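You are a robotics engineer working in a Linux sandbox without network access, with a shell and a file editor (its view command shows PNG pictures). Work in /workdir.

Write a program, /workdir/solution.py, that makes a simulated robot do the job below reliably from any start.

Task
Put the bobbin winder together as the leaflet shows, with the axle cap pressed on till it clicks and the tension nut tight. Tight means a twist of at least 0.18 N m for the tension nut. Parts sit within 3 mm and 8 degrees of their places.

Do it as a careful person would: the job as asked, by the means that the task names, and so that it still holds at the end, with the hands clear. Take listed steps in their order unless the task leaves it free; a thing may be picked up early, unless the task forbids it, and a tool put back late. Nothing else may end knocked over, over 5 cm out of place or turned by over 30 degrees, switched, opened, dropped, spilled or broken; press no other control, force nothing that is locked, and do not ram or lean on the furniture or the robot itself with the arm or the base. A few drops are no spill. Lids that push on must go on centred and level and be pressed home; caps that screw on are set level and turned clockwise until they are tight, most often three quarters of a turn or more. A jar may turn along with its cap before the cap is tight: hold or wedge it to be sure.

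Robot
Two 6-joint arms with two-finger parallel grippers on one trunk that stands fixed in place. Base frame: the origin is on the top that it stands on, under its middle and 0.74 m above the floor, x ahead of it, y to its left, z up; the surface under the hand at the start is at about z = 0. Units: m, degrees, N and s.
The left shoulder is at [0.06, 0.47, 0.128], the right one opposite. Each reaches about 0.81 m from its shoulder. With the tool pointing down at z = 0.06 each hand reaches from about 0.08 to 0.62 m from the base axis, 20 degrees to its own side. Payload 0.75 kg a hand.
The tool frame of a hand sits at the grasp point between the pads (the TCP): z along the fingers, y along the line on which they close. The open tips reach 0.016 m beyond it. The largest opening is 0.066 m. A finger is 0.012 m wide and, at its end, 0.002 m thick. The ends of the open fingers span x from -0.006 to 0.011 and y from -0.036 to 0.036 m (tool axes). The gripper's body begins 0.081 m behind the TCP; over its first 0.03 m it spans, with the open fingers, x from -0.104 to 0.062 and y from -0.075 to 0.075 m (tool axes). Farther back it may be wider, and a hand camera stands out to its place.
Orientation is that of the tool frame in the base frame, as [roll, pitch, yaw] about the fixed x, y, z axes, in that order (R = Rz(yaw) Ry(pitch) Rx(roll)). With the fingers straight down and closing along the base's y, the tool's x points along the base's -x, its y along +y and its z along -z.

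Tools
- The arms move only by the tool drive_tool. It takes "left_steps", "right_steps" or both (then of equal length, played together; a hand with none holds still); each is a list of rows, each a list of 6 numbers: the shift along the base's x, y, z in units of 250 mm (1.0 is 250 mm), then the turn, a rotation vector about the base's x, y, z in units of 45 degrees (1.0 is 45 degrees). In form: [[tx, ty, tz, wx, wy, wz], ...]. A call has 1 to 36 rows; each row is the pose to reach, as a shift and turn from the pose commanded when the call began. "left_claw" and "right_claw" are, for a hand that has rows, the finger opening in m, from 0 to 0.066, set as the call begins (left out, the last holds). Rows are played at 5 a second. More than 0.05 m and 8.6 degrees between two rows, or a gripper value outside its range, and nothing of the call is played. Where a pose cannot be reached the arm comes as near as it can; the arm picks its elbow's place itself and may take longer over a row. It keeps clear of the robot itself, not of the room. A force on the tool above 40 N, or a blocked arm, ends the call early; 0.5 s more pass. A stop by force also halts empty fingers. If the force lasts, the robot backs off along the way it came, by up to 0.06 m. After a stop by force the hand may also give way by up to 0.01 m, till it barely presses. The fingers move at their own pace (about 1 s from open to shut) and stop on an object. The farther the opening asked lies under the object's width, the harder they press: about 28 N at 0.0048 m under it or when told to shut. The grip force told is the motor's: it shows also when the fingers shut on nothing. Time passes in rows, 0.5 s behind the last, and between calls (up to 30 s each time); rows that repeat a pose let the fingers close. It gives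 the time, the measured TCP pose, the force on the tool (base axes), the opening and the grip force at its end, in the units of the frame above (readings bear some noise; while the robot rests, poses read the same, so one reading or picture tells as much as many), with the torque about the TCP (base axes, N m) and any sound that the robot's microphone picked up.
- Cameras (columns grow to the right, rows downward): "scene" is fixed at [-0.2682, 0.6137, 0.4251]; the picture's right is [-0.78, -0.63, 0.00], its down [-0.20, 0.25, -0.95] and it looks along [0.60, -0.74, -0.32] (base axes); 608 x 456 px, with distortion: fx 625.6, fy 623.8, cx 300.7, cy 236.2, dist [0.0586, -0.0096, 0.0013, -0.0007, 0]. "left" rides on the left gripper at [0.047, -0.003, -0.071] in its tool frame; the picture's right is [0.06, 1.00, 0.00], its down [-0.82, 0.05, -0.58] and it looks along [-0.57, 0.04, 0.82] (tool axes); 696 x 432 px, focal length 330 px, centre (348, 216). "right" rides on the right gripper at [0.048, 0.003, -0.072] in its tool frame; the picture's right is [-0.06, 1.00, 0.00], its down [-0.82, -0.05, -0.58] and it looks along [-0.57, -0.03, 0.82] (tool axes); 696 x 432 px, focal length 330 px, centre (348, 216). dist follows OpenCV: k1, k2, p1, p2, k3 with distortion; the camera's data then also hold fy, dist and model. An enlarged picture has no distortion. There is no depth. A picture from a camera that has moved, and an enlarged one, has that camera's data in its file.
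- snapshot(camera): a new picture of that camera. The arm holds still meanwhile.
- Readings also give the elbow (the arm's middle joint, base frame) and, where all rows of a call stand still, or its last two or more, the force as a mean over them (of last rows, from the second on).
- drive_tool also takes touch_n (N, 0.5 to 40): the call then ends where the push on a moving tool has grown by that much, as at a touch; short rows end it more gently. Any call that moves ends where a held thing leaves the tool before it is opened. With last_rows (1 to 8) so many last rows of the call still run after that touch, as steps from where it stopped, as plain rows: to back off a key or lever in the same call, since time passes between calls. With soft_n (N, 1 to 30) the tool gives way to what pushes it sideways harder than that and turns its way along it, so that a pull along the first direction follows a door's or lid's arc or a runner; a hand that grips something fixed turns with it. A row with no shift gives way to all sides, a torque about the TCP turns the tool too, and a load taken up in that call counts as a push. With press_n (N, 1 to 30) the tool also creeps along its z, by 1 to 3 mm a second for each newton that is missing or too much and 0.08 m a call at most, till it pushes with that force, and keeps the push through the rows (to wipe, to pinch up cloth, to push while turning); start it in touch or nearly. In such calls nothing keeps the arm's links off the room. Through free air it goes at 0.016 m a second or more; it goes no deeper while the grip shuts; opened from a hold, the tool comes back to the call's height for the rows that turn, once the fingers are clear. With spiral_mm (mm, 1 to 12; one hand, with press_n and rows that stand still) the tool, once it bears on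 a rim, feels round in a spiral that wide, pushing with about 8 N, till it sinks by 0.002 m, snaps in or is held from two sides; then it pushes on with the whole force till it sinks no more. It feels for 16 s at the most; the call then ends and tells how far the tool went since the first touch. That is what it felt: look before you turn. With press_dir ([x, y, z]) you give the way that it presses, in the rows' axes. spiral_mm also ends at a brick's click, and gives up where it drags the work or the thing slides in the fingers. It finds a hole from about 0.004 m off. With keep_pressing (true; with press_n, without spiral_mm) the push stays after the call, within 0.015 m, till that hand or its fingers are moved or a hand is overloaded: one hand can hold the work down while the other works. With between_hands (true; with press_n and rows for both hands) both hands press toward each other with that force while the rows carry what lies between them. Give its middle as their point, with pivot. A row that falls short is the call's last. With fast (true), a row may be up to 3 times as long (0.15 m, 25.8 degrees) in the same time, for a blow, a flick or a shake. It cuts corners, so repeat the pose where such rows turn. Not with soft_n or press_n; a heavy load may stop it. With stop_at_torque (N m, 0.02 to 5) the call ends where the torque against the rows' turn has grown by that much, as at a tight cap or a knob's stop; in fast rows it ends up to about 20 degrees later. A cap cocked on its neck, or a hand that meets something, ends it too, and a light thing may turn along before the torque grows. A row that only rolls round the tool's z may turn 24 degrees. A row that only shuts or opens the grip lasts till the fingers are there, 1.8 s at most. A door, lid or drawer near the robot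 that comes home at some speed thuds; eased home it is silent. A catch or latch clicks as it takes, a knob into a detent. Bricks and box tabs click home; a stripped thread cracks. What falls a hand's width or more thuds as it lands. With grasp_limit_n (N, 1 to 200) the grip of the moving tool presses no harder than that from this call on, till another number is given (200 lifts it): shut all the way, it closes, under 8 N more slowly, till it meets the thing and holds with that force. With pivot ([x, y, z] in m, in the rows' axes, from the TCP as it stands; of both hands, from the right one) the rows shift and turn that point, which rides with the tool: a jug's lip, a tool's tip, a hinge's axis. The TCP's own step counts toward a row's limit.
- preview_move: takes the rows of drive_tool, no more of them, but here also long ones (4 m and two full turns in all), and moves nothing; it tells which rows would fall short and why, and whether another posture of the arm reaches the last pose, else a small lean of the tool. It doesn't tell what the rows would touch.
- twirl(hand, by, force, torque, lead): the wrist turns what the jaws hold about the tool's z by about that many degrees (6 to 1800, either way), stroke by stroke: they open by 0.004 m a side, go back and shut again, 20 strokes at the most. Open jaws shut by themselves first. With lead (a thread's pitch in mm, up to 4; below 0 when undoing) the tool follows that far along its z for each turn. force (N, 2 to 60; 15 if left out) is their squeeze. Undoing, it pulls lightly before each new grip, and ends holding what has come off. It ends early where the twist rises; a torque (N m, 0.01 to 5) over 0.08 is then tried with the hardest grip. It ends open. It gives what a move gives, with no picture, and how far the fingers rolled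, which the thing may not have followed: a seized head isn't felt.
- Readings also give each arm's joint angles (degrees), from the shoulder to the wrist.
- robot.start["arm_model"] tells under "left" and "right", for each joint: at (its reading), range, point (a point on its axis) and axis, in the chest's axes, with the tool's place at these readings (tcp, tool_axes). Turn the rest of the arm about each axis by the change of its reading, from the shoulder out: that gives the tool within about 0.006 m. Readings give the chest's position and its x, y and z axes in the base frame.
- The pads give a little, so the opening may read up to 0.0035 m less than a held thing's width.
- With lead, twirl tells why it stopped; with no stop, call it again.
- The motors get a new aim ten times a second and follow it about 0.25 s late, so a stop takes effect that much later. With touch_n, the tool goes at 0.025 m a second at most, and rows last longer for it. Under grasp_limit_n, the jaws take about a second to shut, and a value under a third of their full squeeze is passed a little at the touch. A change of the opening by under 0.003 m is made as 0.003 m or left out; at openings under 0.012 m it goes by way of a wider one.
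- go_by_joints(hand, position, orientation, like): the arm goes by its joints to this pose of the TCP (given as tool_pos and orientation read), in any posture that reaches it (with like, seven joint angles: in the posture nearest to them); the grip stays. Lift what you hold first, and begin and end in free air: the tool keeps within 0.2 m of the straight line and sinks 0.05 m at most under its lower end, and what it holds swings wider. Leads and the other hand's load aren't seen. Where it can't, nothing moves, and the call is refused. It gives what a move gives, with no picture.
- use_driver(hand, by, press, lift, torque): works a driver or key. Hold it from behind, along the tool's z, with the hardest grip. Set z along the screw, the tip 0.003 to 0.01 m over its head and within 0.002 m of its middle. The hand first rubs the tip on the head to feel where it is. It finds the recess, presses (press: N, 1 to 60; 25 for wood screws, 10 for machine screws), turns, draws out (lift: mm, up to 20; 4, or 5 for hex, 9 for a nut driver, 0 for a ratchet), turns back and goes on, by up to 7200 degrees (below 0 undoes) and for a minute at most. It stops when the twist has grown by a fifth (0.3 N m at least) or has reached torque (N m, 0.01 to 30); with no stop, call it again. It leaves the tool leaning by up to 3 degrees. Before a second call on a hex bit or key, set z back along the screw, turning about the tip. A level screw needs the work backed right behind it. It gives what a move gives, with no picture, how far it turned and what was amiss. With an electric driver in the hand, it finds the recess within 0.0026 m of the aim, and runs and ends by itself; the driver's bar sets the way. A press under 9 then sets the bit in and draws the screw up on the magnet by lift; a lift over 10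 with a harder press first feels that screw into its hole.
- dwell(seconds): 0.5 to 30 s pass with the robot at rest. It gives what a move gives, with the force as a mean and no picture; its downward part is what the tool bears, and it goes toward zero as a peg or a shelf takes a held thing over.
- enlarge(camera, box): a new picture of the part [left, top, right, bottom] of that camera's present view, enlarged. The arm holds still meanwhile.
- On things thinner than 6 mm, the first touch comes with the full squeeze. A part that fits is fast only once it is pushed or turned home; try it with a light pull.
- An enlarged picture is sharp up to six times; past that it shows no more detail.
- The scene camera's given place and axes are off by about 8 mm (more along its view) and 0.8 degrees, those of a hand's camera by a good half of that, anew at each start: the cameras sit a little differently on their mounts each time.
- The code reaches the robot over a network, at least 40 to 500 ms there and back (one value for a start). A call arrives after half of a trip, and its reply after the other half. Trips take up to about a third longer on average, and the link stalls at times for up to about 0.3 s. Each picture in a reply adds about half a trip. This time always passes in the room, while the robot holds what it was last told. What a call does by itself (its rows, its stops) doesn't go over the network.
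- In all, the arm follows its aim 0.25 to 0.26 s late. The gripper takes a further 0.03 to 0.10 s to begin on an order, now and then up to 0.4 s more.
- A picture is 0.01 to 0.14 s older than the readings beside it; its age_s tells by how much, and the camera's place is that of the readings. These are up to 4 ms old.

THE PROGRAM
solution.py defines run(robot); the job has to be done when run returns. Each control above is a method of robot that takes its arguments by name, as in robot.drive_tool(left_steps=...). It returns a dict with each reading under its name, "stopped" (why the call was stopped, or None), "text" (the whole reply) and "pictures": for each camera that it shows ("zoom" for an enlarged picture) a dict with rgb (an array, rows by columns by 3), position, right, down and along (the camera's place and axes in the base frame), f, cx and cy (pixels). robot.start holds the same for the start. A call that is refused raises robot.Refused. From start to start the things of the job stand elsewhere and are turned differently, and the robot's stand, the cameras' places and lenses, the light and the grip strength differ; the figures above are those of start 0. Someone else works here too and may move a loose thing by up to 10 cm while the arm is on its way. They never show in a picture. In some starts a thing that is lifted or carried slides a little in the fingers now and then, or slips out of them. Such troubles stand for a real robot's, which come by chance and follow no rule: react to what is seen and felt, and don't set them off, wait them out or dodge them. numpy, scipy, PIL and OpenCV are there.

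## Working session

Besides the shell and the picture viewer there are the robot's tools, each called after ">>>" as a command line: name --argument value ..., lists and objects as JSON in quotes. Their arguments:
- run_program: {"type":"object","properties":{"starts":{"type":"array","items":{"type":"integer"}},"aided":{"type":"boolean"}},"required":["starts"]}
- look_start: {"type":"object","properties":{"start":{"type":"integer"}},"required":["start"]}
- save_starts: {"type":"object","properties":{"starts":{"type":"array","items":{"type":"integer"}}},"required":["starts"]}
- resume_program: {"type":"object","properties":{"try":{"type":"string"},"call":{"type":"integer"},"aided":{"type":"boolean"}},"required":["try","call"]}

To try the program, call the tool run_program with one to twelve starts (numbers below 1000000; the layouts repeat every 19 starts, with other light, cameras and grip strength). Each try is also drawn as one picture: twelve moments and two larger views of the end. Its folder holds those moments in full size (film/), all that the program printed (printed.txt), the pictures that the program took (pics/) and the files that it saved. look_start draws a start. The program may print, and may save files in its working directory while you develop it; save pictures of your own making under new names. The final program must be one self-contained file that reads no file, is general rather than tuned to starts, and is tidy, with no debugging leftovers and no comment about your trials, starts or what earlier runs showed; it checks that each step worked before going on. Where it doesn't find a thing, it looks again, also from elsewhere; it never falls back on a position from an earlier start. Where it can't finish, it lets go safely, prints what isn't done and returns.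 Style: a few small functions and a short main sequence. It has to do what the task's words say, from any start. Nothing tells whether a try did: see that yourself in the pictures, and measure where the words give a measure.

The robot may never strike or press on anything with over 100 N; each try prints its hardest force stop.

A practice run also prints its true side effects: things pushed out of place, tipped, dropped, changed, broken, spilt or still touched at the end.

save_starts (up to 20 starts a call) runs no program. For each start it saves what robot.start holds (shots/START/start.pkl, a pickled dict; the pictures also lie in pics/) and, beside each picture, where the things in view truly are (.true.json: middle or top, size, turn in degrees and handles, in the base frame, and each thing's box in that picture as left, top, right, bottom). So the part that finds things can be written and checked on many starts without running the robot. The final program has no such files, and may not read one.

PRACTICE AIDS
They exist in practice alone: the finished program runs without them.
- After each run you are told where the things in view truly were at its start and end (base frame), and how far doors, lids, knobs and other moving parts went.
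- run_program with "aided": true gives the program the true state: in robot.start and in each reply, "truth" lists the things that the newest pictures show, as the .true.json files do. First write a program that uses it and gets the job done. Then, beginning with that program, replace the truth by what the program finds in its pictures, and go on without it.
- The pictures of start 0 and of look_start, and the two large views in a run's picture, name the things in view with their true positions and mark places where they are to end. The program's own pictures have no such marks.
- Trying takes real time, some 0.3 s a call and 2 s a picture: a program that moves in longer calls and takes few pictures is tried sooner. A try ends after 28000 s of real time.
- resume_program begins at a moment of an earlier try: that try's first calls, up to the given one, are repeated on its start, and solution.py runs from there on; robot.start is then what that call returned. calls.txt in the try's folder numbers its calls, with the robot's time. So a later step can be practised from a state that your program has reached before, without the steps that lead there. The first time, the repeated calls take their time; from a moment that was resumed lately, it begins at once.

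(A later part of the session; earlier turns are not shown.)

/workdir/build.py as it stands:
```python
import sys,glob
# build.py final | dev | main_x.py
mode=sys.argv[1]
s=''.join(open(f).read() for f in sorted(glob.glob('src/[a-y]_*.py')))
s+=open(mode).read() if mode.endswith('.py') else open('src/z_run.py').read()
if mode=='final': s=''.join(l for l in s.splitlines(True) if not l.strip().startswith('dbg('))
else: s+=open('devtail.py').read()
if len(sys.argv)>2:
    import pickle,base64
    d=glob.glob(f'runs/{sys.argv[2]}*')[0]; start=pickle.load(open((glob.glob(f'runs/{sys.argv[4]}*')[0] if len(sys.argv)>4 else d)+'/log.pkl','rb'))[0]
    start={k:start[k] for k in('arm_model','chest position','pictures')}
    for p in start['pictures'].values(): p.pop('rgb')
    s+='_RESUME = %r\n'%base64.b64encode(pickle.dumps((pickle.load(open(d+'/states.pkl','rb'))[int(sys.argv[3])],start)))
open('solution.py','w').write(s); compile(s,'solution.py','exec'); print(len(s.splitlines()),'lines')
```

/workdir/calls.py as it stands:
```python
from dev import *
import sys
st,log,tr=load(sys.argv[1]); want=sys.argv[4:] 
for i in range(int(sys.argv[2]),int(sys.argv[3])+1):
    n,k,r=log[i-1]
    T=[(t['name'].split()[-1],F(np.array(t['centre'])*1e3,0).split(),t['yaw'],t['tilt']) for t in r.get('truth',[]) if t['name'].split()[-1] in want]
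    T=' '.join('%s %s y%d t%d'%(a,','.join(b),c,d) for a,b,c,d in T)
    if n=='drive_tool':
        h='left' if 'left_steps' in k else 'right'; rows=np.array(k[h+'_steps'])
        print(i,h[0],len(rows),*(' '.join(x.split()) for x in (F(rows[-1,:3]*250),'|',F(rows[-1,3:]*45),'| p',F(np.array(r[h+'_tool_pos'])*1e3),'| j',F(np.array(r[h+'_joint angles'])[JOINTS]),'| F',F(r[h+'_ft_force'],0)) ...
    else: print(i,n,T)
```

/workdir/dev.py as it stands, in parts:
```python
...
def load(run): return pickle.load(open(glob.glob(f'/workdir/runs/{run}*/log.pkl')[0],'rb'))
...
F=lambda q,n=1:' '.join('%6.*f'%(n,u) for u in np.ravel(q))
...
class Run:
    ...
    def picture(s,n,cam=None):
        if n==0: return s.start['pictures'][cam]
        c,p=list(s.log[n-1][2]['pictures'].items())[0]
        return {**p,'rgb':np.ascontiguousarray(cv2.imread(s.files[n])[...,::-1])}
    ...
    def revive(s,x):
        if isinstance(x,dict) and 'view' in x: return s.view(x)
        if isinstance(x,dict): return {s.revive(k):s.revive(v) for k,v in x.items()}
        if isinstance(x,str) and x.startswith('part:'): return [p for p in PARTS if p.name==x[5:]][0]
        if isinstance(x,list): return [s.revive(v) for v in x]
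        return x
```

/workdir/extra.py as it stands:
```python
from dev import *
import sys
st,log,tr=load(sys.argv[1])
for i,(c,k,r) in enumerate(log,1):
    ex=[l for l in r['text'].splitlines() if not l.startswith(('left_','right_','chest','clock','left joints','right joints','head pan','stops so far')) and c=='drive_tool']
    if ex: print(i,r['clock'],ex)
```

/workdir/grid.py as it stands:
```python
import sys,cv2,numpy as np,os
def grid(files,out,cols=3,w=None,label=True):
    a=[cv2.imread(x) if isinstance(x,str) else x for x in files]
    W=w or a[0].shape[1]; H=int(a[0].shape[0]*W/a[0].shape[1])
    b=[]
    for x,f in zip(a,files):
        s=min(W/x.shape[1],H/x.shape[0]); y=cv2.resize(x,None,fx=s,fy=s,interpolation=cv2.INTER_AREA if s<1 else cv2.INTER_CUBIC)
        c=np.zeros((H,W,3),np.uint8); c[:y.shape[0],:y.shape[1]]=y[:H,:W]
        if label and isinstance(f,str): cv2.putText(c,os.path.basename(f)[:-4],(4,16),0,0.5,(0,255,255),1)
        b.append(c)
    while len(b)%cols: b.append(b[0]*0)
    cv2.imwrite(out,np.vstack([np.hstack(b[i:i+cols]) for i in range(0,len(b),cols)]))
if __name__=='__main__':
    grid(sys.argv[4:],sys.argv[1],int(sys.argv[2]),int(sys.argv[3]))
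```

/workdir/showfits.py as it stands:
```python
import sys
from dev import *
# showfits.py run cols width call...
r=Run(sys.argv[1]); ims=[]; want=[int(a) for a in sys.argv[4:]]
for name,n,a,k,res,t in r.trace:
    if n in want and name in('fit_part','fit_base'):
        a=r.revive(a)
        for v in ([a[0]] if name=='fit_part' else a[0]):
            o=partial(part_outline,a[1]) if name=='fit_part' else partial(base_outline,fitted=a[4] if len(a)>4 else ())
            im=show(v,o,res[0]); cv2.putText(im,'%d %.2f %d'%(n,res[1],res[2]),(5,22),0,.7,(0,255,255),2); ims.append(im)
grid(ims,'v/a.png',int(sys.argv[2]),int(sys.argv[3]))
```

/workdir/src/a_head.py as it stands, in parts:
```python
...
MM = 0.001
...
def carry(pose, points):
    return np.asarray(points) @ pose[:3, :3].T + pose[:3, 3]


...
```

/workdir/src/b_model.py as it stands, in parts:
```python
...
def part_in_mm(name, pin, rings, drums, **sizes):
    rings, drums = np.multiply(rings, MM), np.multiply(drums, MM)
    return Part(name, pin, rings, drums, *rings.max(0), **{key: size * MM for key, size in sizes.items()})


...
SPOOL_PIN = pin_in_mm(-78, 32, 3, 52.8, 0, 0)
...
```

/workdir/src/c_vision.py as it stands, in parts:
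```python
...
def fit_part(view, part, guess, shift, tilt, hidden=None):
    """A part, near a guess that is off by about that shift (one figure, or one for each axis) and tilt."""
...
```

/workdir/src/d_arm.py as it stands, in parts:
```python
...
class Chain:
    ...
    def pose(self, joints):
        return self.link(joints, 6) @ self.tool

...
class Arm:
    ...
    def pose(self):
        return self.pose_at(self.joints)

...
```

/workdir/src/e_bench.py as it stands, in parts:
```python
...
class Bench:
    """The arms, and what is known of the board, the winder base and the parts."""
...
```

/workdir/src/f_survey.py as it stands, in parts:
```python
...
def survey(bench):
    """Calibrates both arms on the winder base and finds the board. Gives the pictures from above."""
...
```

View /workdir/runs/027_start10/film.png

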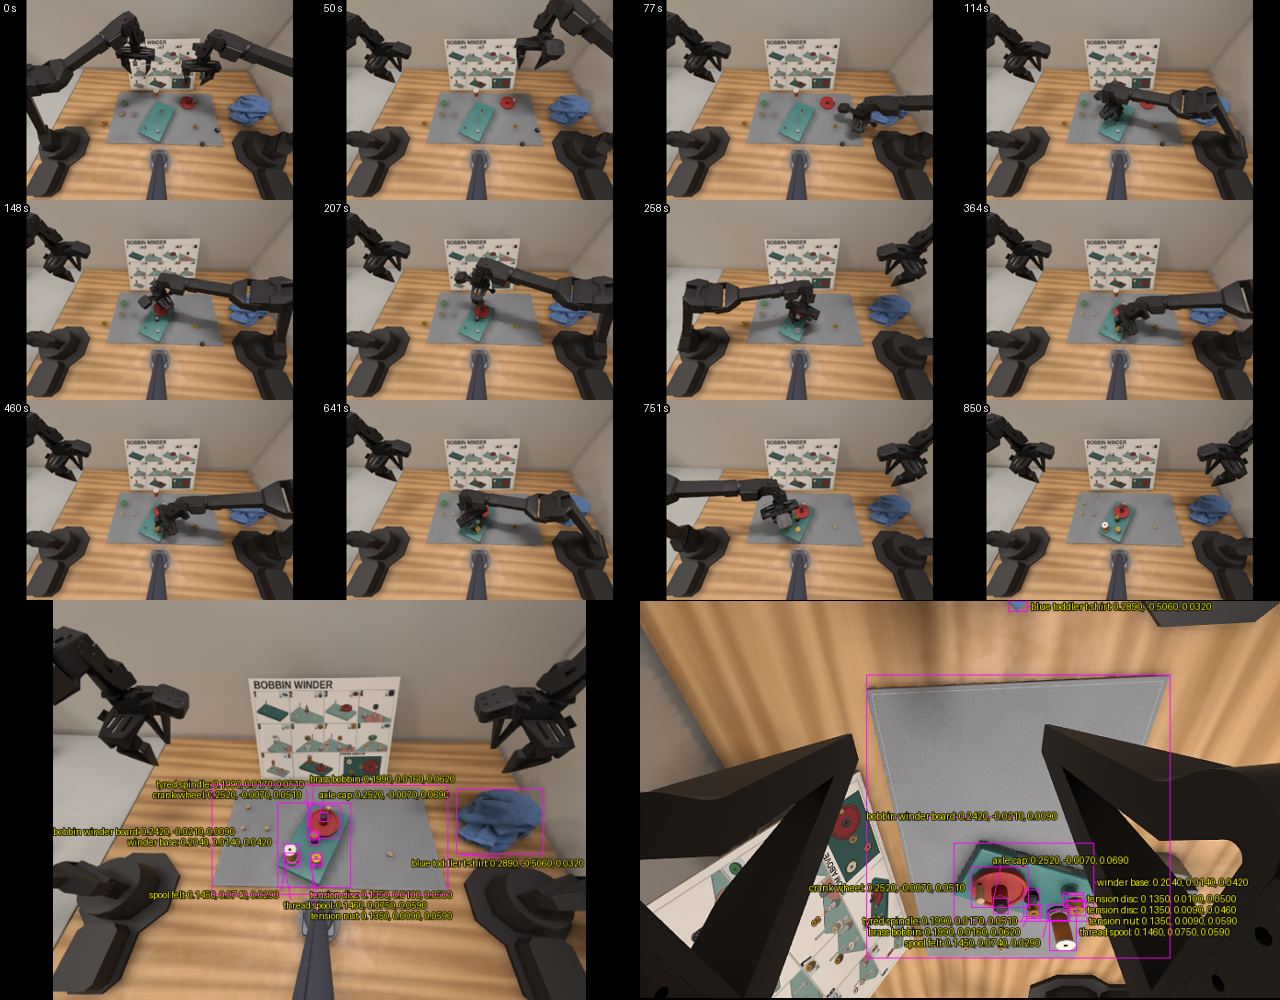

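```bash
cd /workdir; python3 extra.py 027_start14 | cut -c1-200; grep -E "PLAN|in hand|TROUBLE" runs/027_start14/printed.txt | cut -c1-100; python3 calls.py 027_start14 139 142 wheel | cut -c1-250; python3 showfits.py 027_start10 3 460 377 387 401 406 411 454
```

```text
61 109.7 ['right hand out of reach, approached as far as the arm can: row 14 (row 14: joint 5 at its end (1 is at the shoulder); short by 0.005 m and 0.0 degrees)']
69 118.8 ['right hand out of reach, approached as far as the arm can: row 3 (row 3: joint 5 at its end (1 is at the shoulder); short by 0.008 m and 0.0 degrees)']
142 244.5 ['stopped in row 1 (right hand): the held thing left the tool; the commanded pose is now the measured one']
  [31] PLAN tyred spindle right 285 24 1.5
  [41] in hand -4.5 -0.0 31.0 axis 23.2 0.0 gap 14.8
  [44] in hand -4.1 -0.1 32.1 axis 20.8 0.2 gap 14.8
  [48] in hand -4.1 -0.1 32.1 axis 20.8 0.2 gap 14.8
  [58] PLAN crank wheel right 180 34 8.0
  [68] in hand -8.6 -0.1 26.9 axis 32.0 0.1 gap 24.5
  [71] in hand -10.5 -0.1 29.2 axis 32.3 -0.0 gap 24.5
  [73] TROUBLE the winder base is not where it was
  [82] PLAN crank wheel right 330 -34 3.7
  [93] in hand 15.5 -0.1 26.7 axis -32.6 0.0 gap 24.8
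  [95] in hand 15.7 -0.1 26.6 axis -32.7 0.1 gap 24.8
  [97] TROUBLE the winder base is not where it was
  [105] PLAN crank wheel right 330 -34 3.7
  [114] in hand 14.6 -0.1 27.8 axis -32.2 0.0 gap 24.8
  [116] in hand 14.8 -0.1 27.7 axis -32.3 0.1 gap 24.8
  [118] TROUBLE the winder base is not where it was
  [126] PLAN crank wheel right 330 -34 3.7
  [136] in hand 14.0 -0.0 26.9 axis -32.4 -0.1 gap 25.2
  [138] in hand 14.2 -0.1 27.1 axis -32.5 0.1 gap 24.8
  [140] TROUBLE the winder base is not where it was
139 snapshot wheel 416,83,150 y84 t1
140 enlarge wheel 416,83,150 y84 t1
141 r 19 -41.1 -227.5 -92.9 | 4.6 -2.0 -80.4 | p 375.0 -144.8 80.5 | j 61.3 22.7 95.6 -40.7 67.4 106.6 | F -1 1 4 T -0.02 g 0.0248 wheel 371,-149,51 y4 t1
142 r 14 -0.2 -2.2 -37.3 | -0.6 -0.2 -0.6 | p 375.8 -143.9 79.1 | j 61.3 22.9 95.6 -41.0 66.9 106.8 | F 2 3 0 T 0.05 g 0.0 wheel 372,-149,27 y5 t0
```

View /workdir/v/a.png

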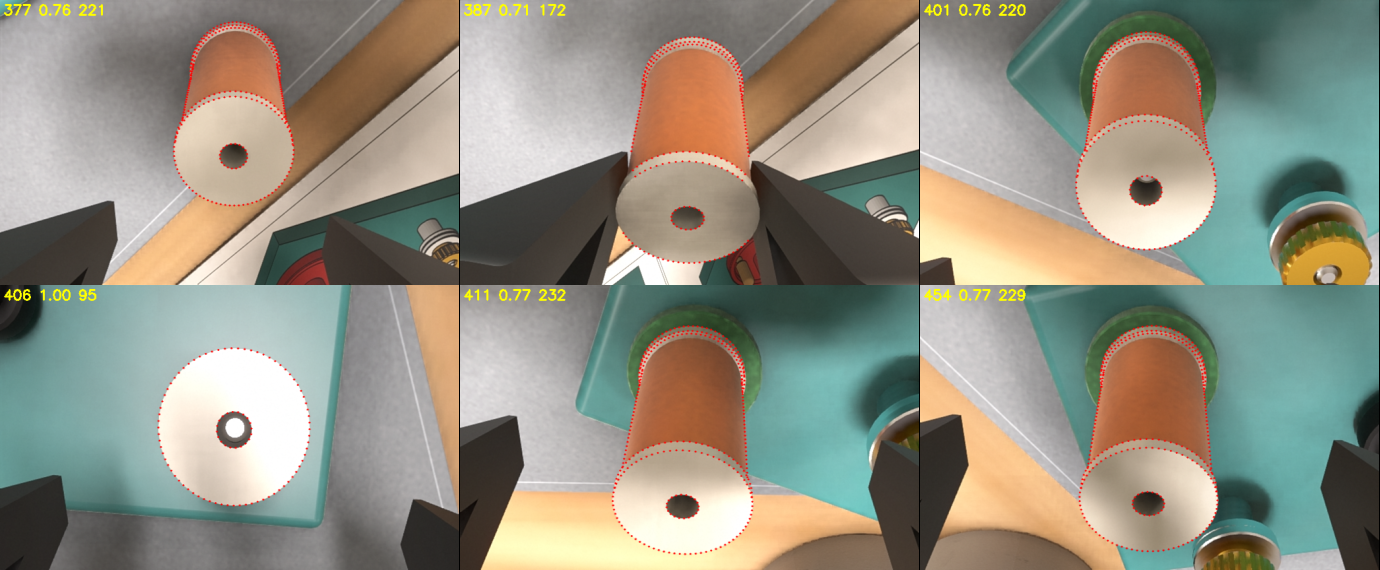

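```bash
cd /workdir; cat > an30.py <<'E'
from dev import *
import sys
# height residual of parts not held, by radius scale
rows={}
for run in sys.argv[1:]:
    r=Run(run); states=pickle.load(open(r.dir+'/states.pkl','rb'))
    for name,n,a,k,res,t in r.trace:
        if name!='fit_part' or any(x['load'] for x in states[n-1]['arms']): continue
        a=r.revive(a); v,part=a[0],a[1]
        T=[t for t in r.log[n-1][2].get('truth',[]) if t['name'].split()[-1]==part.name.split()[-1]]
        if not T or res[1]<.5: continue
        t=min(T,key=lambda t:np.linalg.norm(np.array(t['centre'])-carry(res[0],part.height/2*Z)))
        top=carry(res[0],part.height*Z)
        rows.setdefault(part.name.split()[-1],[]).append(((res[0][2,3]-t['foot_top_z'][0])*1e3,(v.eye[2]-top[2])*1e3))
for k,v in rows.items():
    v=np.array(v); print(k,'dz',F(v[:,0]),'| %',F(np.median(v[:,0]/v[:,1]*100)))
E
python3 an30.py 026 027_start10 027_start14 | sed 's/  */ /g'; python3 - <<'E'
from dev import *
r=Run('027_start10'); ns=[n for n in sorted(r.files) if n<=31]; print(ns)
ims=[r.picture(n)['rgb'][...,::-1].copy() for n in ns[:4]+ns[7:11]]
grid(ims,'v/a.png',2,696)
E
```

```text
spindle dz -0.4 0.1 0.1 -0.6 0.4 0.7 1.1 1.2 1.2 | % 0.5
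wheel dz 0.6 0.8 0.6 0.9 0.2 0.7 0.9 0.3 0.1 0.0 0.2 0.3 0.2 0.4 0.4 0.3 | % 0.5
cap dz -1.4 -0.9 -0.0 -1.6 -0.9 -0.3 -0.2 | % -0.9
disc dz -3.6 -3.0 -2.8 1.0 -0.4 -0.2 0.7 -0.1 -0.1 1.2 0.0 -0.3 1.3 | % -0.1
nut dz 0.6 0.6 0.5 0.2 0.7 1.5 -2.8 1.8 0.8 0.6 1.4 0.3 | % 0.8
bobbin dz 0.9 0.7 1.9 1.5 3.5 1.5 1.2 2.4 3.5 3.5 2.4 1.5 2.4 3.1 2.4 2.9 1.7 2.8 3.8 3.8 2.5 1.4 2.4 3.3 3.4 2.6 1.5 2.5 3.8 3.5 -2.0 -1.3 -1.2 | % 1.9
felt dz -0.6 -0.9 0.7 | % -0.5
spool dz 2.7 1.6 4.7 4.8 3.6 5.7 4.2 5.7 3.8 | % 4.3
[4, 6, 8, 10, 12, 14, 16, 19, 21, 23, 25, 27, 29, 31]
```

View /workdir/v/a.png

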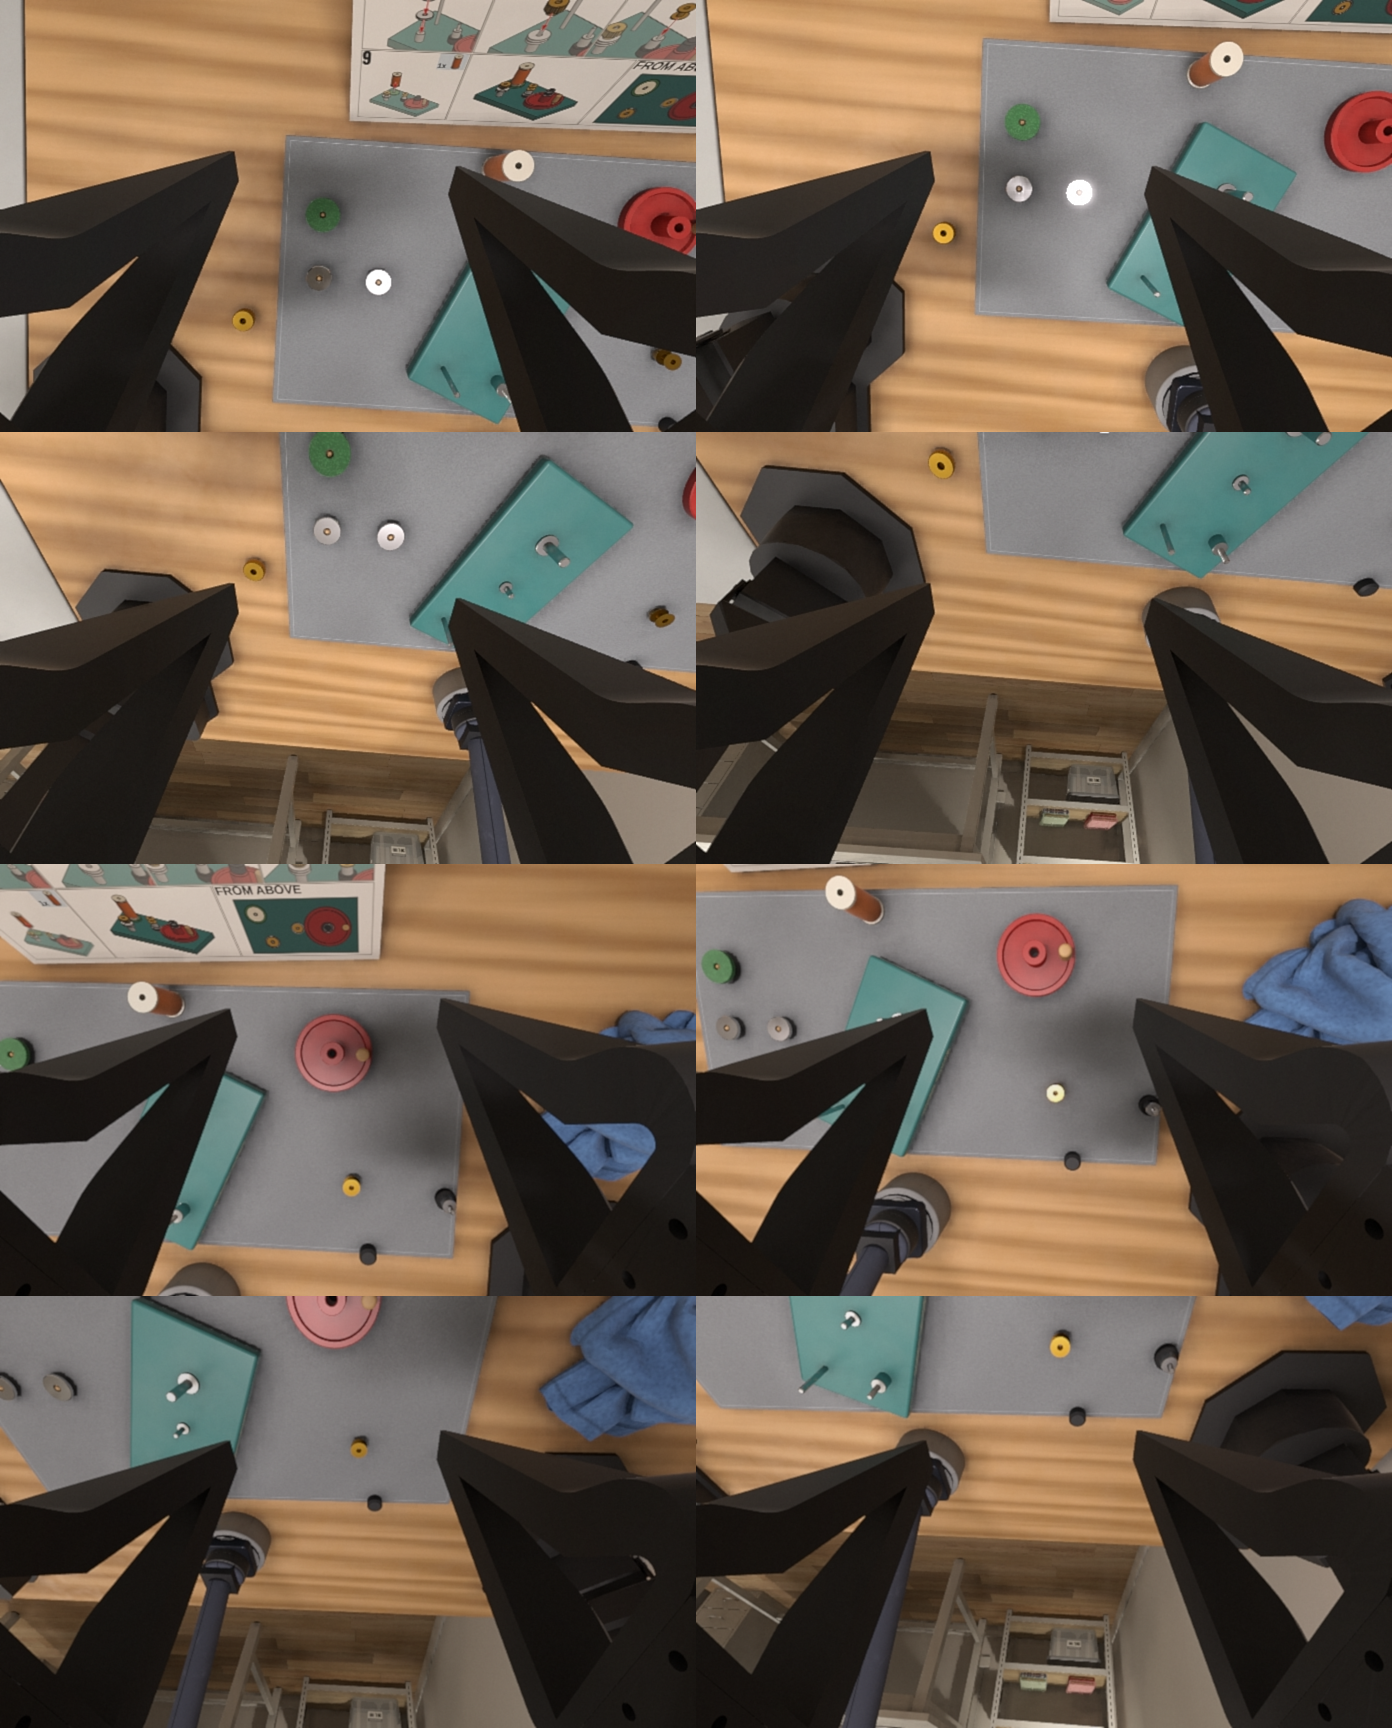

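```bash
cd /workdir; cat > an31.py <<'E'
from dev import *
import sys
def data(runs,pname):
    out=[]
    for run in runs:
        r=Run(run); states=pickle.load(open(r.dir+'/states.pkl','rb'))
        for name,n,a,k,res,t in r.trace:
            if name!='fit_part' or a[1]!='part:'+pname or any(x['load'] for x in states[n-1]['arms']) or res[1]<.5: continue
            a=r.revive(a); T=[t for t in r.log[n-1][2].get('truth',[]) if t['name'].split()[-1]==pname.split()[-1]]
            out.append((a[0],res[0],T[0]['foot_top_z'][0]))
    return out
if __name__=='__main__':
  D=data(['027_start10'],'thread spool')
  for R,r2,H,hole in [(15,14.25,56,3.45),(15.5,14.75,56,3.55),(15.6,14.8,56,3.6),(15.5,14.75,57,3.55),(15.5,14.75,55,3.55),(15.5,14.5,56,3.5),(15.5,15,56,3.5)]:
    p=part_in_mm("s", SPOOL_PIN, [(R, 0), (R, 3), (r2, 3), (R, H-3), (R, H), (hole, H)],[(R, 0, 3), (r2, 3, H-3), (R, H-3, H)], seat=5, width=29, grip=47, tips=38)
    fs=[(fit_part(v,p,pose,3*MM,3.0),z) for v,pose,z in D]
    print(R,r2,H,F([(f.pose[2,3]-z)*1e3 for f,z in fs]),'|',F(np.mean([f.share for f,z in fs]),2))
E
python3 an31.py; cat > main_survey.py <<'E'
def run(robot):
    bench = Bench(robot)
    survey(bench)
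    robot.snapshot(camera="scene")
E
python3 build.py main_survey.py
```

```text
15 14.25 56    2.7    1.6    4.8    4.8    3.6    5.7    4.2    5.7    3.8 |   0.78
15.5 14.75 56   -0.3   -0.3    1.3    1.2    1.2    1.6    1.4    1.4    1.3 |   0.79
15.6 14.8 56   -0.9   -0.7    0.6    0.5    0.7    0.8    0.8    0.5    0.8 |   0.81
15.5 14.75 57   -1.4   -1.5    0.2    0.2    0.0    0.6    0.3    0.4    0.1 |   0.79
15.5 14.75 55    0.8    0.8    2.4    2.2    1.8    2.6    2.3    2.4    2.5 |   0.80
15.5 14.5 56   -0.3   -0.3    1.3    1.2    1.2    1.6    1.3    1.4    1.3 |   0.81
15.5 15 56   -0.3   -0.3    1.3    1.2    1.2    1.7    1.3    1.4    1.3 |   0.72
1385 lines
```

>>> run_program --starts '[19,20,21,23,24,25,26,27,28,30]' --aided true

```text
start 19: the program ran to its end; ended at 61 s after 32 calls; force stops 0; side effects: none; picture: runs/028_start19/film.png
truly, at the start (base frame, m): winder base middle [0.233, -0.012, 0.042], turned 132.0 degrees; crank wheel middle [0.364, -0.224, 0.027], turned -129.0 degrees; tyred spindle middle [0.268, -0.295, 0.027], turned 55.0 degrees; brass bobbin middle [0.219, -0.2, 0.02], turned -89.0 degrees; tension disc middle [0.28, 0.221, 0.016], turned -89.0 degrees; tension disc middle [0.281, 0.151, 0.016], turned -89.0 degrees; spool felt middle [0.355, 0.223, 0.017], turned -89.0 degrees; thread spool middle [0.401, 0.022, 0.034], turned -130.0 degrees; axle cap middle [0.129, -0.238, 0.014], turned 19.0 degrees; tension nut middle [0.388, 0.303, 0.008], turned 83.0 degrees; bobbin winder board middle [0.285, -0.029, 0.009], turned -89.0 degrees; bobbin winder leaflet middle [0.578, -0.042, 0.133], turned -88.0 degrees; blue toddler t-shirt middle [0.339, -0.506, 0.032], its own corners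 (two of the hem, then the upper outer ends) [[0.418, -0.501, 0.001], [0.346, -0.51, 0.001], [0.29, -0.408, 0.001], [0.394, -0.583, 0.001]], the middle of its top edge [0.255, -0.483, 0.005], 20% lying open
truly, at the end (base frame, m): winder base middle [0.233, -0.012, 0.042], turned 132.0 degrees; crank wheel middle [0.364, -0.224, 0.027], turned -129.0 degrees; brass bobbin middle [0.219, -0.2, 0.02], turned -89.0 degrees; tension disc middle [0.28, 0.221, 0.016], turned -89.0 degrees; tension disc middle [0.281, 0.151, 0.016], turned -89.0 degrees; spool felt middle [0.355, 0.223, 0.017], turned -89.0 degrees; thread spool middle [0.401, 0.022, 0.034], turned -130.0 degrees; axle cap middle [0.129, -0.238, 0.014], turned 19.0 degrees; tension nut middle [0.388, 0.303, 0.008], turned 83.0 degrees; bobbin winder board middle [0.285, -0.029, 0.009], turned -89.0 degrees; bobbin winder leaflet middle [0.578, -0.042, 0.133], turned -88.0 degrees
  [31] calib 13 -1.2 -0.2 0.1 2.4 -1.0 1.5 | 0.7 0.0 -0.0 -1.3 -2.1 -0.6 | tilt 0.0 0.4 -0.0 0.1 0.2 -0.0 rms 0.77 2.8 base 239.2 -13.3 26.0 132.4
  [31] board 291.2 -29.6 1.1 1.4

start 20: the program ran to its end; ended at 68 s after 32 calls; force stops 0; side effects: none; picture: runs/028_start20/film.png
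truly, at the start (base frame, m): winder base middle [0.242, -0.022, 0.042], turned -90.0 degrees; crank wheel middle [0.359, -0.246, 0.027], turned 90.0 degrees; tyred spindle middle [0.145, -0.077, 0.027], turned 100.0 degrees; brass bobbin middle [0.172, -0.192, 0.02], turned -90.0 degrees; tension disc middle [0.242, 0.228, 0.016], turned -90.0 degrees; tension disc middle [0.242, 0.158, 0.016], turned -90.0 degrees; spool felt middle [0.317, 0.228, 0.017], turned -90.0 degrees; thread spool middle [0.347, -0.081, 0.034], turned 79.0 degrees; axle cap middle [0.045, -0.09, 0.008], turned 33.0 degrees; tension nut middle [0.062, 0.077, 0.008], turned -168.0 degrees; bobbin winder leaflet middle [0.524, -0.022, 0.133], turned -89.0 degrees; bobbin winder board middle [0.242, -0.022, 0.009], turned -90.0 degrees
truly, at the end (base frame, m): winder base middle [0.242, -0.022, 0.042], turned -90.0 degrees; crank wheel middle [0.359, -0.246, 0.027], turned 90.0 degrees; tyred spindle middle [0.145, -0.077, 0.027], turned 100.0 degrees; brass bobbin middle [0.172, -0.192, 0.02], turned -90.0 degrees; tension disc middle [0.242, 0.228, 0.016], turned -90.0 degrees; tension disc middle [0.242, 0.158, 0.016], turned -90.0 degrees; spool felt middle [0.317, 0.228, 0.017], turned -90.0 degrees; thread spool middle [0.347, -0.081, 0.034], turned 79.0 degrees; axle cap middle [0.045, -0.09, 0.008], turned 33.0 degrees; tension nut middle [0.062, 0.077, 0.008], turned -168.0 degrees; bobbin winder board middle [0.242, -0.022, 0.009], turned -90.0 degrees; bobbin winder leaflet middle [0.524, -0.022, 0.133], turned -89.0 degrees
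  [31] calib 12 -0.2 -0.2 0.2 -0.2 0.3 5.8 | -1.5 -0.4 -0.3 4.1 0.9 -0.9 | tilt -0.2 -0.2 -0.1 0.4 0.5 -0.0 rms 0.82 2.2 base 244.2 -19.6 26.0 -89.8
  [31] board 244.5 -20.2 0.7 0.2

start 21: the program ran to its end; ended at 69 s after 32 calls; force stops 0; side effects: none; picture: runs/028_start21/film.png
truly, at the start (base frame, m): winder base middle [0.283, -0.104, 0.042], turned -179.0 degrees; crank wheel middle [0.287, -0.232, 0.027], turned -90.0 degrees; tyred spindle middle [0.136, -0.029, 0.027], turned 124.0 degrees; brass bobbin middle [0.172, -0.192, 0.02], turned -90.0 degrees; tension disc middle [0.242, 0.228, 0.016], turned -90.0 degrees; tension disc middle [0.242, 0.158, 0.016], turned -90.0 degrees; spool felt middle [0.317, 0.228, 0.017], turned -90.0 degrees; thread spool middle [0.329, 0.084, 0.034], turned 60.0 degrees; axle cap middle [0.108, -0.347, 0.008], turned 93.0 degrees; tension nut middle [0.112, 0.108, 0.014], turned -122.0 degrees; bobbin winder leaflet middle [0.523, 0.038, 0.133], turned -91.0 degrees; bobbin winder board middle [0.242, -0.022, 0.009], turned -90.0 degrees; blue toddler t-shirt middle [0.289, -0.506, 0.032], its own corners (two of the hem, then the upper outer ends) [[0.368, -0.502, 0.001], [0.296, -0.51, 0.001], [0.24, -0.408, 0.001], [0.344, -0.583, 0.001]], the middle of its top edge [0.205, -0.483, 0.005], 20% lying open
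truly, at the end (base frame, m): winder base middle [0.283, -0.104, 0.042], turned -179.0 degrees; crank wheel middle [0.287, -0.232, 0.027], turned -90.0 degrees; tyred spindle middle [0.136, -0.029, 0.027], turned 124.0 degrees; brass bobbin middle [0.172, -0.192, 0.02], turned -90.0 degrees; tension disc middle [0.242, 0.228, 0.016], turned -90.0 degrees; tension disc middle [0.242, 0.158, 0.016], turned -90.0 degrees; spool felt middle [0.317, 0.228, 0.017], turned -90.0 degrees; thread spool middle [0.329, 0.084, 0.034], turned 60.0 degrees; axle cap middle [0.108, -0.347, 0.008], turned 93.0 degrees; tension nut middle [0.112, 0.108, 0.014], turned -122.0 degrees; bobbin winder board middle [0.242, -0.022, 0.009], turned -90.0 degrees; bobbin winder leaflet middle [0.523, 0.038, 0.133], turned -91.0 degrees; blue toddler t-shirt middle [0.289, -0.506, 0.032], its own corners (two of the hem, then the upper outer ends) [[0.368, -0.502, 0.001], [0.296, -0.51, 0.001], [0.24, -0.408, 0.001], [0.344, -0.583, 0.001]], the middle of its top edge [0.205, -0.483, 0.005], 20% lying open
  [31] calib 11 0.1 -0.0 -0.0 -0.1 1.5 0.6 | 0.3 -0.1 -0.4 -0.6 1.5 2.1 | tilt 0.5 0.4 0.0 -0.3 0.1 0.1 rms 0.77 2.7 base 278.1 -102.8 26.0 -178.9
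  [31] board 237.1 -21.4 2.2 0.0

start 23: the program ran to its end; ended at 60 s after 32 calls; force stops 0; side effects: none; picture: runs/028_start23/film.png
truly, at the start (base frame, m): winder base middle [0.242, 0.028, 0.042], turned -90.0 degrees; crank wheel middle [0.279, -0.167, 0.027], turned 150.0 degrees; tyred spindle middle [0.109, 0.071, 0.027], turned 68.0 degrees; brass bobbin middle [0.172, -0.142, 0.02], turned -90.0 degrees; tension disc middle [0.242, 0.278, 0.016], turned -90.0 degrees; tension disc middle [0.242, 0.208, 0.016], turned -90.0 degrees; spool felt middle [0.317, 0.278, 0.017], turned -90.0 degrees; thread spool middle [0.39, 0.038, 0.034], turned 95.0 degrees; axle cap middle [0.07, -0.305, 0.008], turned 125.0 degrees; tension nut middle [0.194, 0.308, 0.014], turned 177.0 degrees; bobbin winder board middle [0.242, 0.028, 0.009], turned -90.0 degrees; bobbin winder leaflet middle [0.528, 0.091, 0.133], turned -90.0 degrees
truly, at the end (base frame, m): winder base middle [0.242, 0.028, 0.042], turned -90.0 degrees; crank wheel middle [0.279, -0.167, 0.027], turned 150.0 degrees; tyred spindle middle [0.109, 0.071, 0.027], turned 68.0 degrees; brass bobbin middle [0.172, -0.142, 0.02], turned -90.0 degrees; tension disc middle [0.242, 0.278, 0.016], turned -90.0 degrees; tension disc middle [0.242, 0.208, 0.016], turned -90.0 degrees; spool felt middle [0.317, 0.278, 0.017], turned -90.0 degrees; thread spool middle [0.39, 0.038, 0.034], turned 95.0 degrees; axle cap middle [0.07, -0.305, 0.008], turned 125.0 degrees; tension nut middle [0.194, 0.308, 0.014], turned 177.0 degrees; bobbin winder board middle [0.242, 0.028, 0.009], turned -90.0 degrees; bobbin winder leaflet middle [0.528, 0.091, 0.133], turned -90.0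 degrees
  [31] calib 11 -0.4 -0.2 0.2 1.3 -0.5 -5.1 | -0.5 -0.1 0.2 0.1 0.9 3.2 | tilt -0.1 0.1 0.1 -0.1 0.0 0.1 rms 0.77 2.2 base 243.3 26.5 26.0 -90.2
  [31] board 243.4 26.5 0.7 -0.2

start 24: the program ran to its end; ended at 64 s after 33 calls; force stops 0; side effects: none; picture: runs/028_start24/film.png
truly, at the start (base frame, m): winder base middle [0.297, -0.107, 0.042], turned 177.0 degrees; crank wheel middle [0.361, -0.259, 0.027], turned 8.0 degrees; tyred spindle middle [0.141, -0.158, 0.027], turned 177.0 degrees; tension disc middle [0.292, 0.178, 0.016], turned -90.0 degrees; tension disc middle [0.292, 0.108, 0.016], turned -90.0 degrees; spool felt middle [0.367, 0.178, 0.017], turned -90.0 degrees; thread spool middle [0.394, 0.01, 0.034], turned 177.0 degrees; axle cap middle [0.09, -0.223, 0.008], turned -30.0 degrees; tension nut middle [0.227, 0.263, 0.008], turned -161.0 degrees; bobbin winder board middle [0.292, -0.072, 0.009], turned -90.0 degrees; bobbin winder leaflet middle [0.578, -0.079, 0.133], turned -90.0 degrees; blue toddler t-shirt middle [0.339, -0.556, 0.032], its own corners (two of the hem, then the upper outer ends) [[0.418, -0.552, 0.001], [0.346, -0.56, 0.001], [0.29, -0.458, 0.001], [0.394, -0.633, 0.001]], the middle of its top edge [0.255, -0.533, 0.005], 20% lying open
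truly, at the end (base frame, m): winder base middle [0.297, -0.107, 0.042], turned 177.0 degrees; crank wheel middle [0.361, -0.259, 0.027], turned 8.0 degrees; tyred spindle middle [0.141, -0.158, 0.027], turned 177.0 degrees; brass bobbin middle [0.222, -0.242, 0.02], turned -90.0 degrees; tension disc middle [0.292, 0.178, 0.016], turned -90.0 degrees; tension disc middle [0.292, 0.108, 0.016], turned -90.0 degrees; spool felt middle [0.367, 0.178, 0.017], turned -90.0 degrees; thread spool middle [0.394, 0.01, 0.034], turned 177.0 degrees; axle cap middle [0.09, -0.223, 0.008], turned -30.0 degrees; tension nut middle [0.227, 0.263, 0.008], turned -161.0 degrees; bobbin winder board middle [0.292, -0.072, 0.009], turned -90.0 degrees; bobbin winder leaflet middle [0.578, -0.079, 0.133], turned -90.0 degrees
  [32] calib 12 1.0 0.3 -0.5 -2.0 -1.0 -2.0 | 0.5 0.4 -0.2 -1.5 -0.3 2.2 | tilt 0.1 0.4 0.0 -0.0 -0.2 0.1 rms 0.97 2.9 base 298.5 -107.1 26.0 176.3
  [32] board 293.8 -72.1 2.3 -0.3

start 25: the program ran to its end; ended at 66 s after 32 calls; force stops 0; side effects: none; picture: runs/028_start25/film.png
truly, at the start (base frame, m): winder base middle [0.243, -0.056, 0.042], turned -90.0 degrees; crank wheel middle [0.275, -0.272, 0.027], turned -112.0 degrees; tyred spindle middle [0.118, -0.183, 0.027], turned -38.0 degrees; brass bobbin middle [0.173, -0.226, 0.02], turned -90.0 degrees; tension disc middle [0.243, 0.194, 0.016], turned -90.0 degrees; tension disc middle [0.243, 0.124, 0.016], turned -90.0 degrees; spool felt middle [0.318, 0.194, 0.017], turned -90.0 degrees; thread spool middle [0.366, -0.009, 0.034], turned 92.0 degrees; axle cap middle [0.112, -0.317, 0.014], turned 5.0 degrees; tension nut middle [0.386, 0.234, 0.014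], turned -49.0 degrees; bobbin winder leaflet middle [0.532, -0.004, 0.133], turned -89.0 degrees; bobbin winder board middle [0.243, -0.056, 0.009], turned -90.0 degrees; blue toddler t-shirt middle [0.289, -0.556, 0.032], its own corners (two of the hem, then the upper outer ends) [[0.368, -0.552, 0.001], [0.296, -0.56, 0.001], [0.24, -0.458, 0.001], [0.344, -0.633, 0.001]], the middle of its top edge [0.205, -0.533, 0.005], 20% lying open
truly, at the end (base frame, m): winder base middle [0.243, -0.056, 0.042], turned -90.0 degrees; crank wheel middle [0.275, -0.272, 0.027], turned -112.0 degrees; tyred spindle middle [0.118, -0.183, 0.027], turned -38.0 degrees; brass bobbin middle [0.173, -0.226, 0.02], turned -90.0 degrees; tension disc middle [0.243, 0.194, 0.016], turned -90.0 degrees; tension disc middle [0.243, 0.124, 0.016], turned -90.0 degrees; spool felt middle [0.318, 0.194, 0.017], turned -90.0 degrees; thread spool middle [0.366, -0.009, 0.034], turned 92.0 degrees; axle cap middle [0.112, -0.317, 0.014], turned 5.0 degrees; tension nut middle [0.386, 0.234, 0.014], turned -49.0 degrees; bobbin winder board middle [0.243, -0.056, 0.009], turned -90.0 degrees; bobbin winder leaflet middle [0.532, -0.004, 0.133], turned -89.0 degrees
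  [31] calib 11 0.5 -0.5 0.5 -1.3 0.9 1.9 | -0.6 -0.6 0.5 2.7 0.5 -0.7 | tilt 0.1 0.4 -0.1 -0.0 0.0 -0.0 rms 0.73 1.9 base 238.9 -53.8 26.0 -89.8
  [31] board 239.1 -54.0 0.5 0.1

start 26: the program ran to its end; ended at 69 s after 32 calls; force stops 0; side effects: none; picture: runs/028_start26/film.png
truly, at the start (base frame, m): winder base middle [0.292, -0.072, 0.042], turned -90.0 degrees; crank wheel middle [0.363, -0.283, 0.027], turned 46.0 degrees; tyred spindle middle [0.077, -0.25, 0.021], turned -156.0 degrees; brass bobbin middle [0.222, -0.242, 0.02], turned -90.0 degrees; tension disc middle [0.292, 0.178, 0.016], turned -90.0 degrees; tension disc middle [0.292, 0.108, 0.016], turned -90.0 degrees; spool felt middle [0.367, 0.178, 0.017], turned -90.0 degrees; thread spool middle [0.416, -0.091, 0.034], turned 83.0 degrees; axle cap middle [0.183, -0.094, 0.014], turned 99.0 degrees; tension nut middle [0.447, -0.048, 0.014], turned -3.0 degrees; bobbin winder leaflet middle [0.579, -0.072, 0.133], turned -89.0 degrees; bobbin winder board middle [0.292, -0.072, 0.009], turned -90.0 degrees; blue toddler t-shirt middle [0.339, -0.556, 0.032], its own corners (two of the hem, then the upper outer ends) [[0.418, -0.551, 0.001], [0.346, -0.56, 0.001], [0.29, -0.458, 0.001], [0.394, -0.633, 0.001]], the middle of its top edge [0.255, -0.533, 0.005], 20% lying open
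truly, at the end (base frame, m): winder base middle [0.292, -0.072, 0.042], turned -90.0 degrees; crank wheel middle [0.363, -0.283, 0.027], turned 46.0 degrees; tyred spindle middle [0.077, -0.25, 0.021], turned -156.0 degrees; brass bobbin middle [0.222, -0.242, 0.02], turned -90.0 degrees; tension disc middle [0.292, 0.178, 0.016], turned -90.0 degrees; tension disc middle [0.292, 0.108, 0.016], turned -90.0 degrees; spool felt middle [0.367, 0.178, 0.017], turned -90.0 degrees; thread spool middle [0.416, -0.091, 0.034], turned 83.0 degrees; axle cap middle [0.183, -0.094, 0.014], turned 99.0 degrees; tension nut middle [0.447, -0.048, 0.014], turned -3.0 degrees; bobbin winder board middle [0.292, -0.072, 0.009], turned -90.0 degrees; bobbin winder leaflet middle [0.579, -0.072, 0.133], turned -89.0 degrees
  [31] calib 11 0.8 0.2 -0.2 -2.6 -0.2 -1.0 | -0.3 -0.3 0.6 1.3 -0.6 -0.5 | tilt 0.2 0.0 0.0 0.4 -0.0 0.0 rms 0.78 3.1 base 292.1 -71.4 26.0 -90.1
  [31] board 292.4 -71.8 0.7 -0.1

start 27: the program ran to its end; ended at 62 s after 32 calls; force stops 0; side effects: none; picture: runs/028_start27/film.png
truly, at the start (base frame, m): winder base middle [0.213, 0.019, 0.042], turned 180.0 degrees; crank wheel middle [0.341, -0.159, 0.027], turned -89.0 degrees; tyred spindle middle [0.089, -0.266, 0.027], turned 151.0 degrees; brass bobbin middle [0.172, -0.143, 0.02], turned -88.0 degrees; tension disc middle [0.227, 0.279, 0.016], turned -88.0 degrees; tension disc middle [0.23, 0.209, 0.016], turned -88.0 degrees; spool felt middle [0.302, 0.282, 0.017], turned -88.0 degrees; thread spool middle [0.184, 0.157, 0.034], turned -75.0 degrees; axle cap middle [0.086, -0.201, 0.014], turned -171.0 degrees; tension nut middle [0.399, 0.274, 0.011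], turned -22.0 degrees; bobbin winder leaflet middle [0.522, 0.028, 0.133], turned -90.0 degrees; bobbin winder board middle [0.236, 0.029, 0.009], turned -88.0 degrees; blue toddler t-shirt middle [0.289, -0.456, 0.032], its own corners (two of the hem, then the upper outer ends) [[0.368, -0.452, 0.001], [0.296, -0.46, 0.001], [0.24, -0.358, 0.001], [0.344, -0.533, 0.001]], the middle of its top edge [0.205, -0.433, 0.005], 20% lying open
truly, at the end (base frame, m): winder base middle [0.213, 0.019, 0.042], turned 180.0 degrees; crank wheel middle [0.341, -0.159, 0.027], turned -89.0 degrees; tyred spindle middle [0.089, -0.266, 0.027], turned 151.0 degrees; brass bobbin middle [0.172, -0.143, 0.02], turned -88.0 degrees; tension disc middle [0.227, 0.279, 0.016], turned -88.0 degrees; tension disc middle [0.23, 0.209, 0.016], turned -88.0 degrees; spool felt middle [0.302, 0.282, 0.017], turned -88.0 degrees; thread spool middle [0.184, 0.157, 0.034], turned -75.0 degrees; axle cap middle [0.086, -0.201, 0.014], turned -171.0 degrees; tension nut middle [0.399, 0.274, 0.011], turned -22.0 degrees; bobbin winder board middle [0.236, 0.029, 0.009], turned -88.0 degrees; bobbin winder leaflet middle [0.522, 0.028, 0.133], turned -90.0 degrees
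  [31] calib 12 -0.6 0.0 -0.3 1.3 1.0 -1.4 | 0.6 -0.1 -0.0 -1.1 -0.7 1.8 | tilt -0.1 0.0 0.0 0.1 -0.0 0.0 rms 0.73 1.9 base 213.4 17.9 26.0 179.9
  [31] board 235.8 28.8 1.9 2.3

start 28: the program ran to its end; ended at 60 s after 32 calls; force stops 0; side effects: none; picture: runs/028_start28/film.png
truly, at the start (base frame, m): winder base middle [0.256, 0.064, 0.042], turned 18.0 degrees; crank wheel middle [0.339, -0.189, 0.027], turned -70.0 degrees; tyred spindle middle [0.088, -0.017, 0.027], turned 143.0 degrees; brass bobbin middle [0.168, -0.151, 0.02], turned -89.0 degrees; tension disc middle [0.234, 0.27, 0.016], turned -89.0 degrees; tension disc middle [0.234, 0.2, 0.016], turned -89.0 degrees; spool felt middle [0.309, 0.271, 0.017], turned -89.0 degrees; thread spool middle [0.309, -0.091, 0.034], turned -68.0 degrees; axle cap middle [0.098, -0.147, 0.014], turned -129.0 degrees; tension nut middle [0.163, 0.292, 0.014], turned 15.0 degrees; blue toddler t-shirt middle [0.289, -0.456, 0.032], its own corners (two of the hem, then the upper outer ends) [[0.368, -0.452, 0.001], [0.296, -0.46, 0.001], [0.24, -0.358, 0.001], [0.344, -0.533, 0.001]], the middle of its top edge [0.205, -0.433, 0.005], 20% lying open; bobbin winder leaflet middle [0.535, 0.115, 0.133], turned -90.0 degrees
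truly, at the end (base frame, m): winder base middle [0.256, 0.064, 0.042], turned 18.0 degrees; crank wheel middle [0.339, -0.189, 0.027], turned -70.0 degrees; tyred spindle middle [0.088, -0.017, 0.027], turned 143.0 degrees; brass bobbin middle [0.168, -0.151, 0.02], turned -89.0 degrees; tension disc middle [0.234, 0.27, 0.016], turned -89.0 degrees; tension disc middle [0.234, 0.2, 0.016], turned -89.0 degrees; spool felt middle [0.309, 0.271, 0.017], turned -89.0 degrees; thread spool middle [0.309, -0.091, 0.034], turned -68.0 degrees; axle cap middle [0.098, -0.147, 0.014], turned -129.0 degrees; tension nut middle [0.163, 0.292, 0.014], turned 15.0 degrees; bobbin winder board middle [0.236, 0.02, 0.009], turned -89.0 degrees; bobbin winder leaflet middle [0.535, 0.115, 0.133], turned -90.0 degrees
  [31] calib 13 0.4 -0.0 0.2 0.7 0.5 0.3 | 0.4 0.1 -0.1 -2.1 3.4 -0.9 | tilt -0.5 -0.0 -0.0 -0.1 0.3 -0.0 rms 0.82 3.1 base 249.5 62.3 26.0 17.1
  [31] board 229.4 18.5 1.6 0.1

start 30: the program ran to its end; ended at 69 s after 32 calls; force stops 0; side effects: none; picture: runs/028_start30/film.png
truly, at the start (base frame, m): winder base middle [0.242, 0.028, 0.042], turned -90.0 degrees; crank wheel middle [0.342, -0.187, 0.027], turned -56.0 degrees; tyred spindle middle [0.089, -0.215, 0.027], turned 106.0 degrees; brass bobbin middle [0.172, -0.142, 0.02], turned -90.0 degrees; tension disc middle [0.242, 0.278, 0.016], turned -90.0 degrees; tension disc middle [0.242, 0.208, 0.016], turned -90.0 degrees; spool felt middle [0.317, 0.278, 0.017], turned -90.0 degrees; thread spool middle [0.356, 0.106, 0.034], turned -110.0 degrees; bobbin winder leaflet middle [0.526, 0.05, 0.133], turned -91.0 degrees; bobbin winder board middle [0.242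, 0.028, 0.009], turned -90.0 degrees; blue toddler t-shirt middle [0.289, -0.456, 0.032], its own corners (two of the hem, then the upper outer ends) [[0.368, -0.452, 0.001], [0.296, -0.46, 0.001], [0.24, -0.358, 0.001], [0.344, -0.533, 0.001]], the middle of its top edge [0.205, -0.433, 0.005], 20% lying open
truly, at the end (base frame, m): winder base middle [0.242, 0.028, 0.042], turned -90.0 degrees; crank wheel middle [0.342, -0.187, 0.027], turned -56.0 degrees; tyred spindle middle [0.089, -0.215, 0.027], turned 106.0 degrees; brass bobbin middle [0.172, -0.142, 0.02], turned -90.0 degrees; tension disc middle [0.242, 0.278, 0.016], turned -90.0 degrees; tension disc middle [0.242, 0.208, 0.016], turned -90.0 degrees; spool felt middle [0.317, 0.278, 0.017], turned -90.0 degrees; thread spool middle [0.356, 0.106, 0.034], turned -110.0 degrees; bobbin winder board middle [0.242, 0.028, 0.009], turned -90.0 degrees; bobbin winder leaflet middle [0.526, 0.05, 0.133], turned -91.0 degrees
  [31] calib 11 1.2 0.5 -0.4 -2.6 -0.6 -1.2 | -0.6 0.0 -0.4 0.6 0.6 -3.4 | tilt 0.1 0.3 0.0 0.1 0.0 -0.1 rms 0.81 2.0 base 244.9 28.2 26.0 -90.3
  [31] board 245.3 28.2 1.2 -0.2
```

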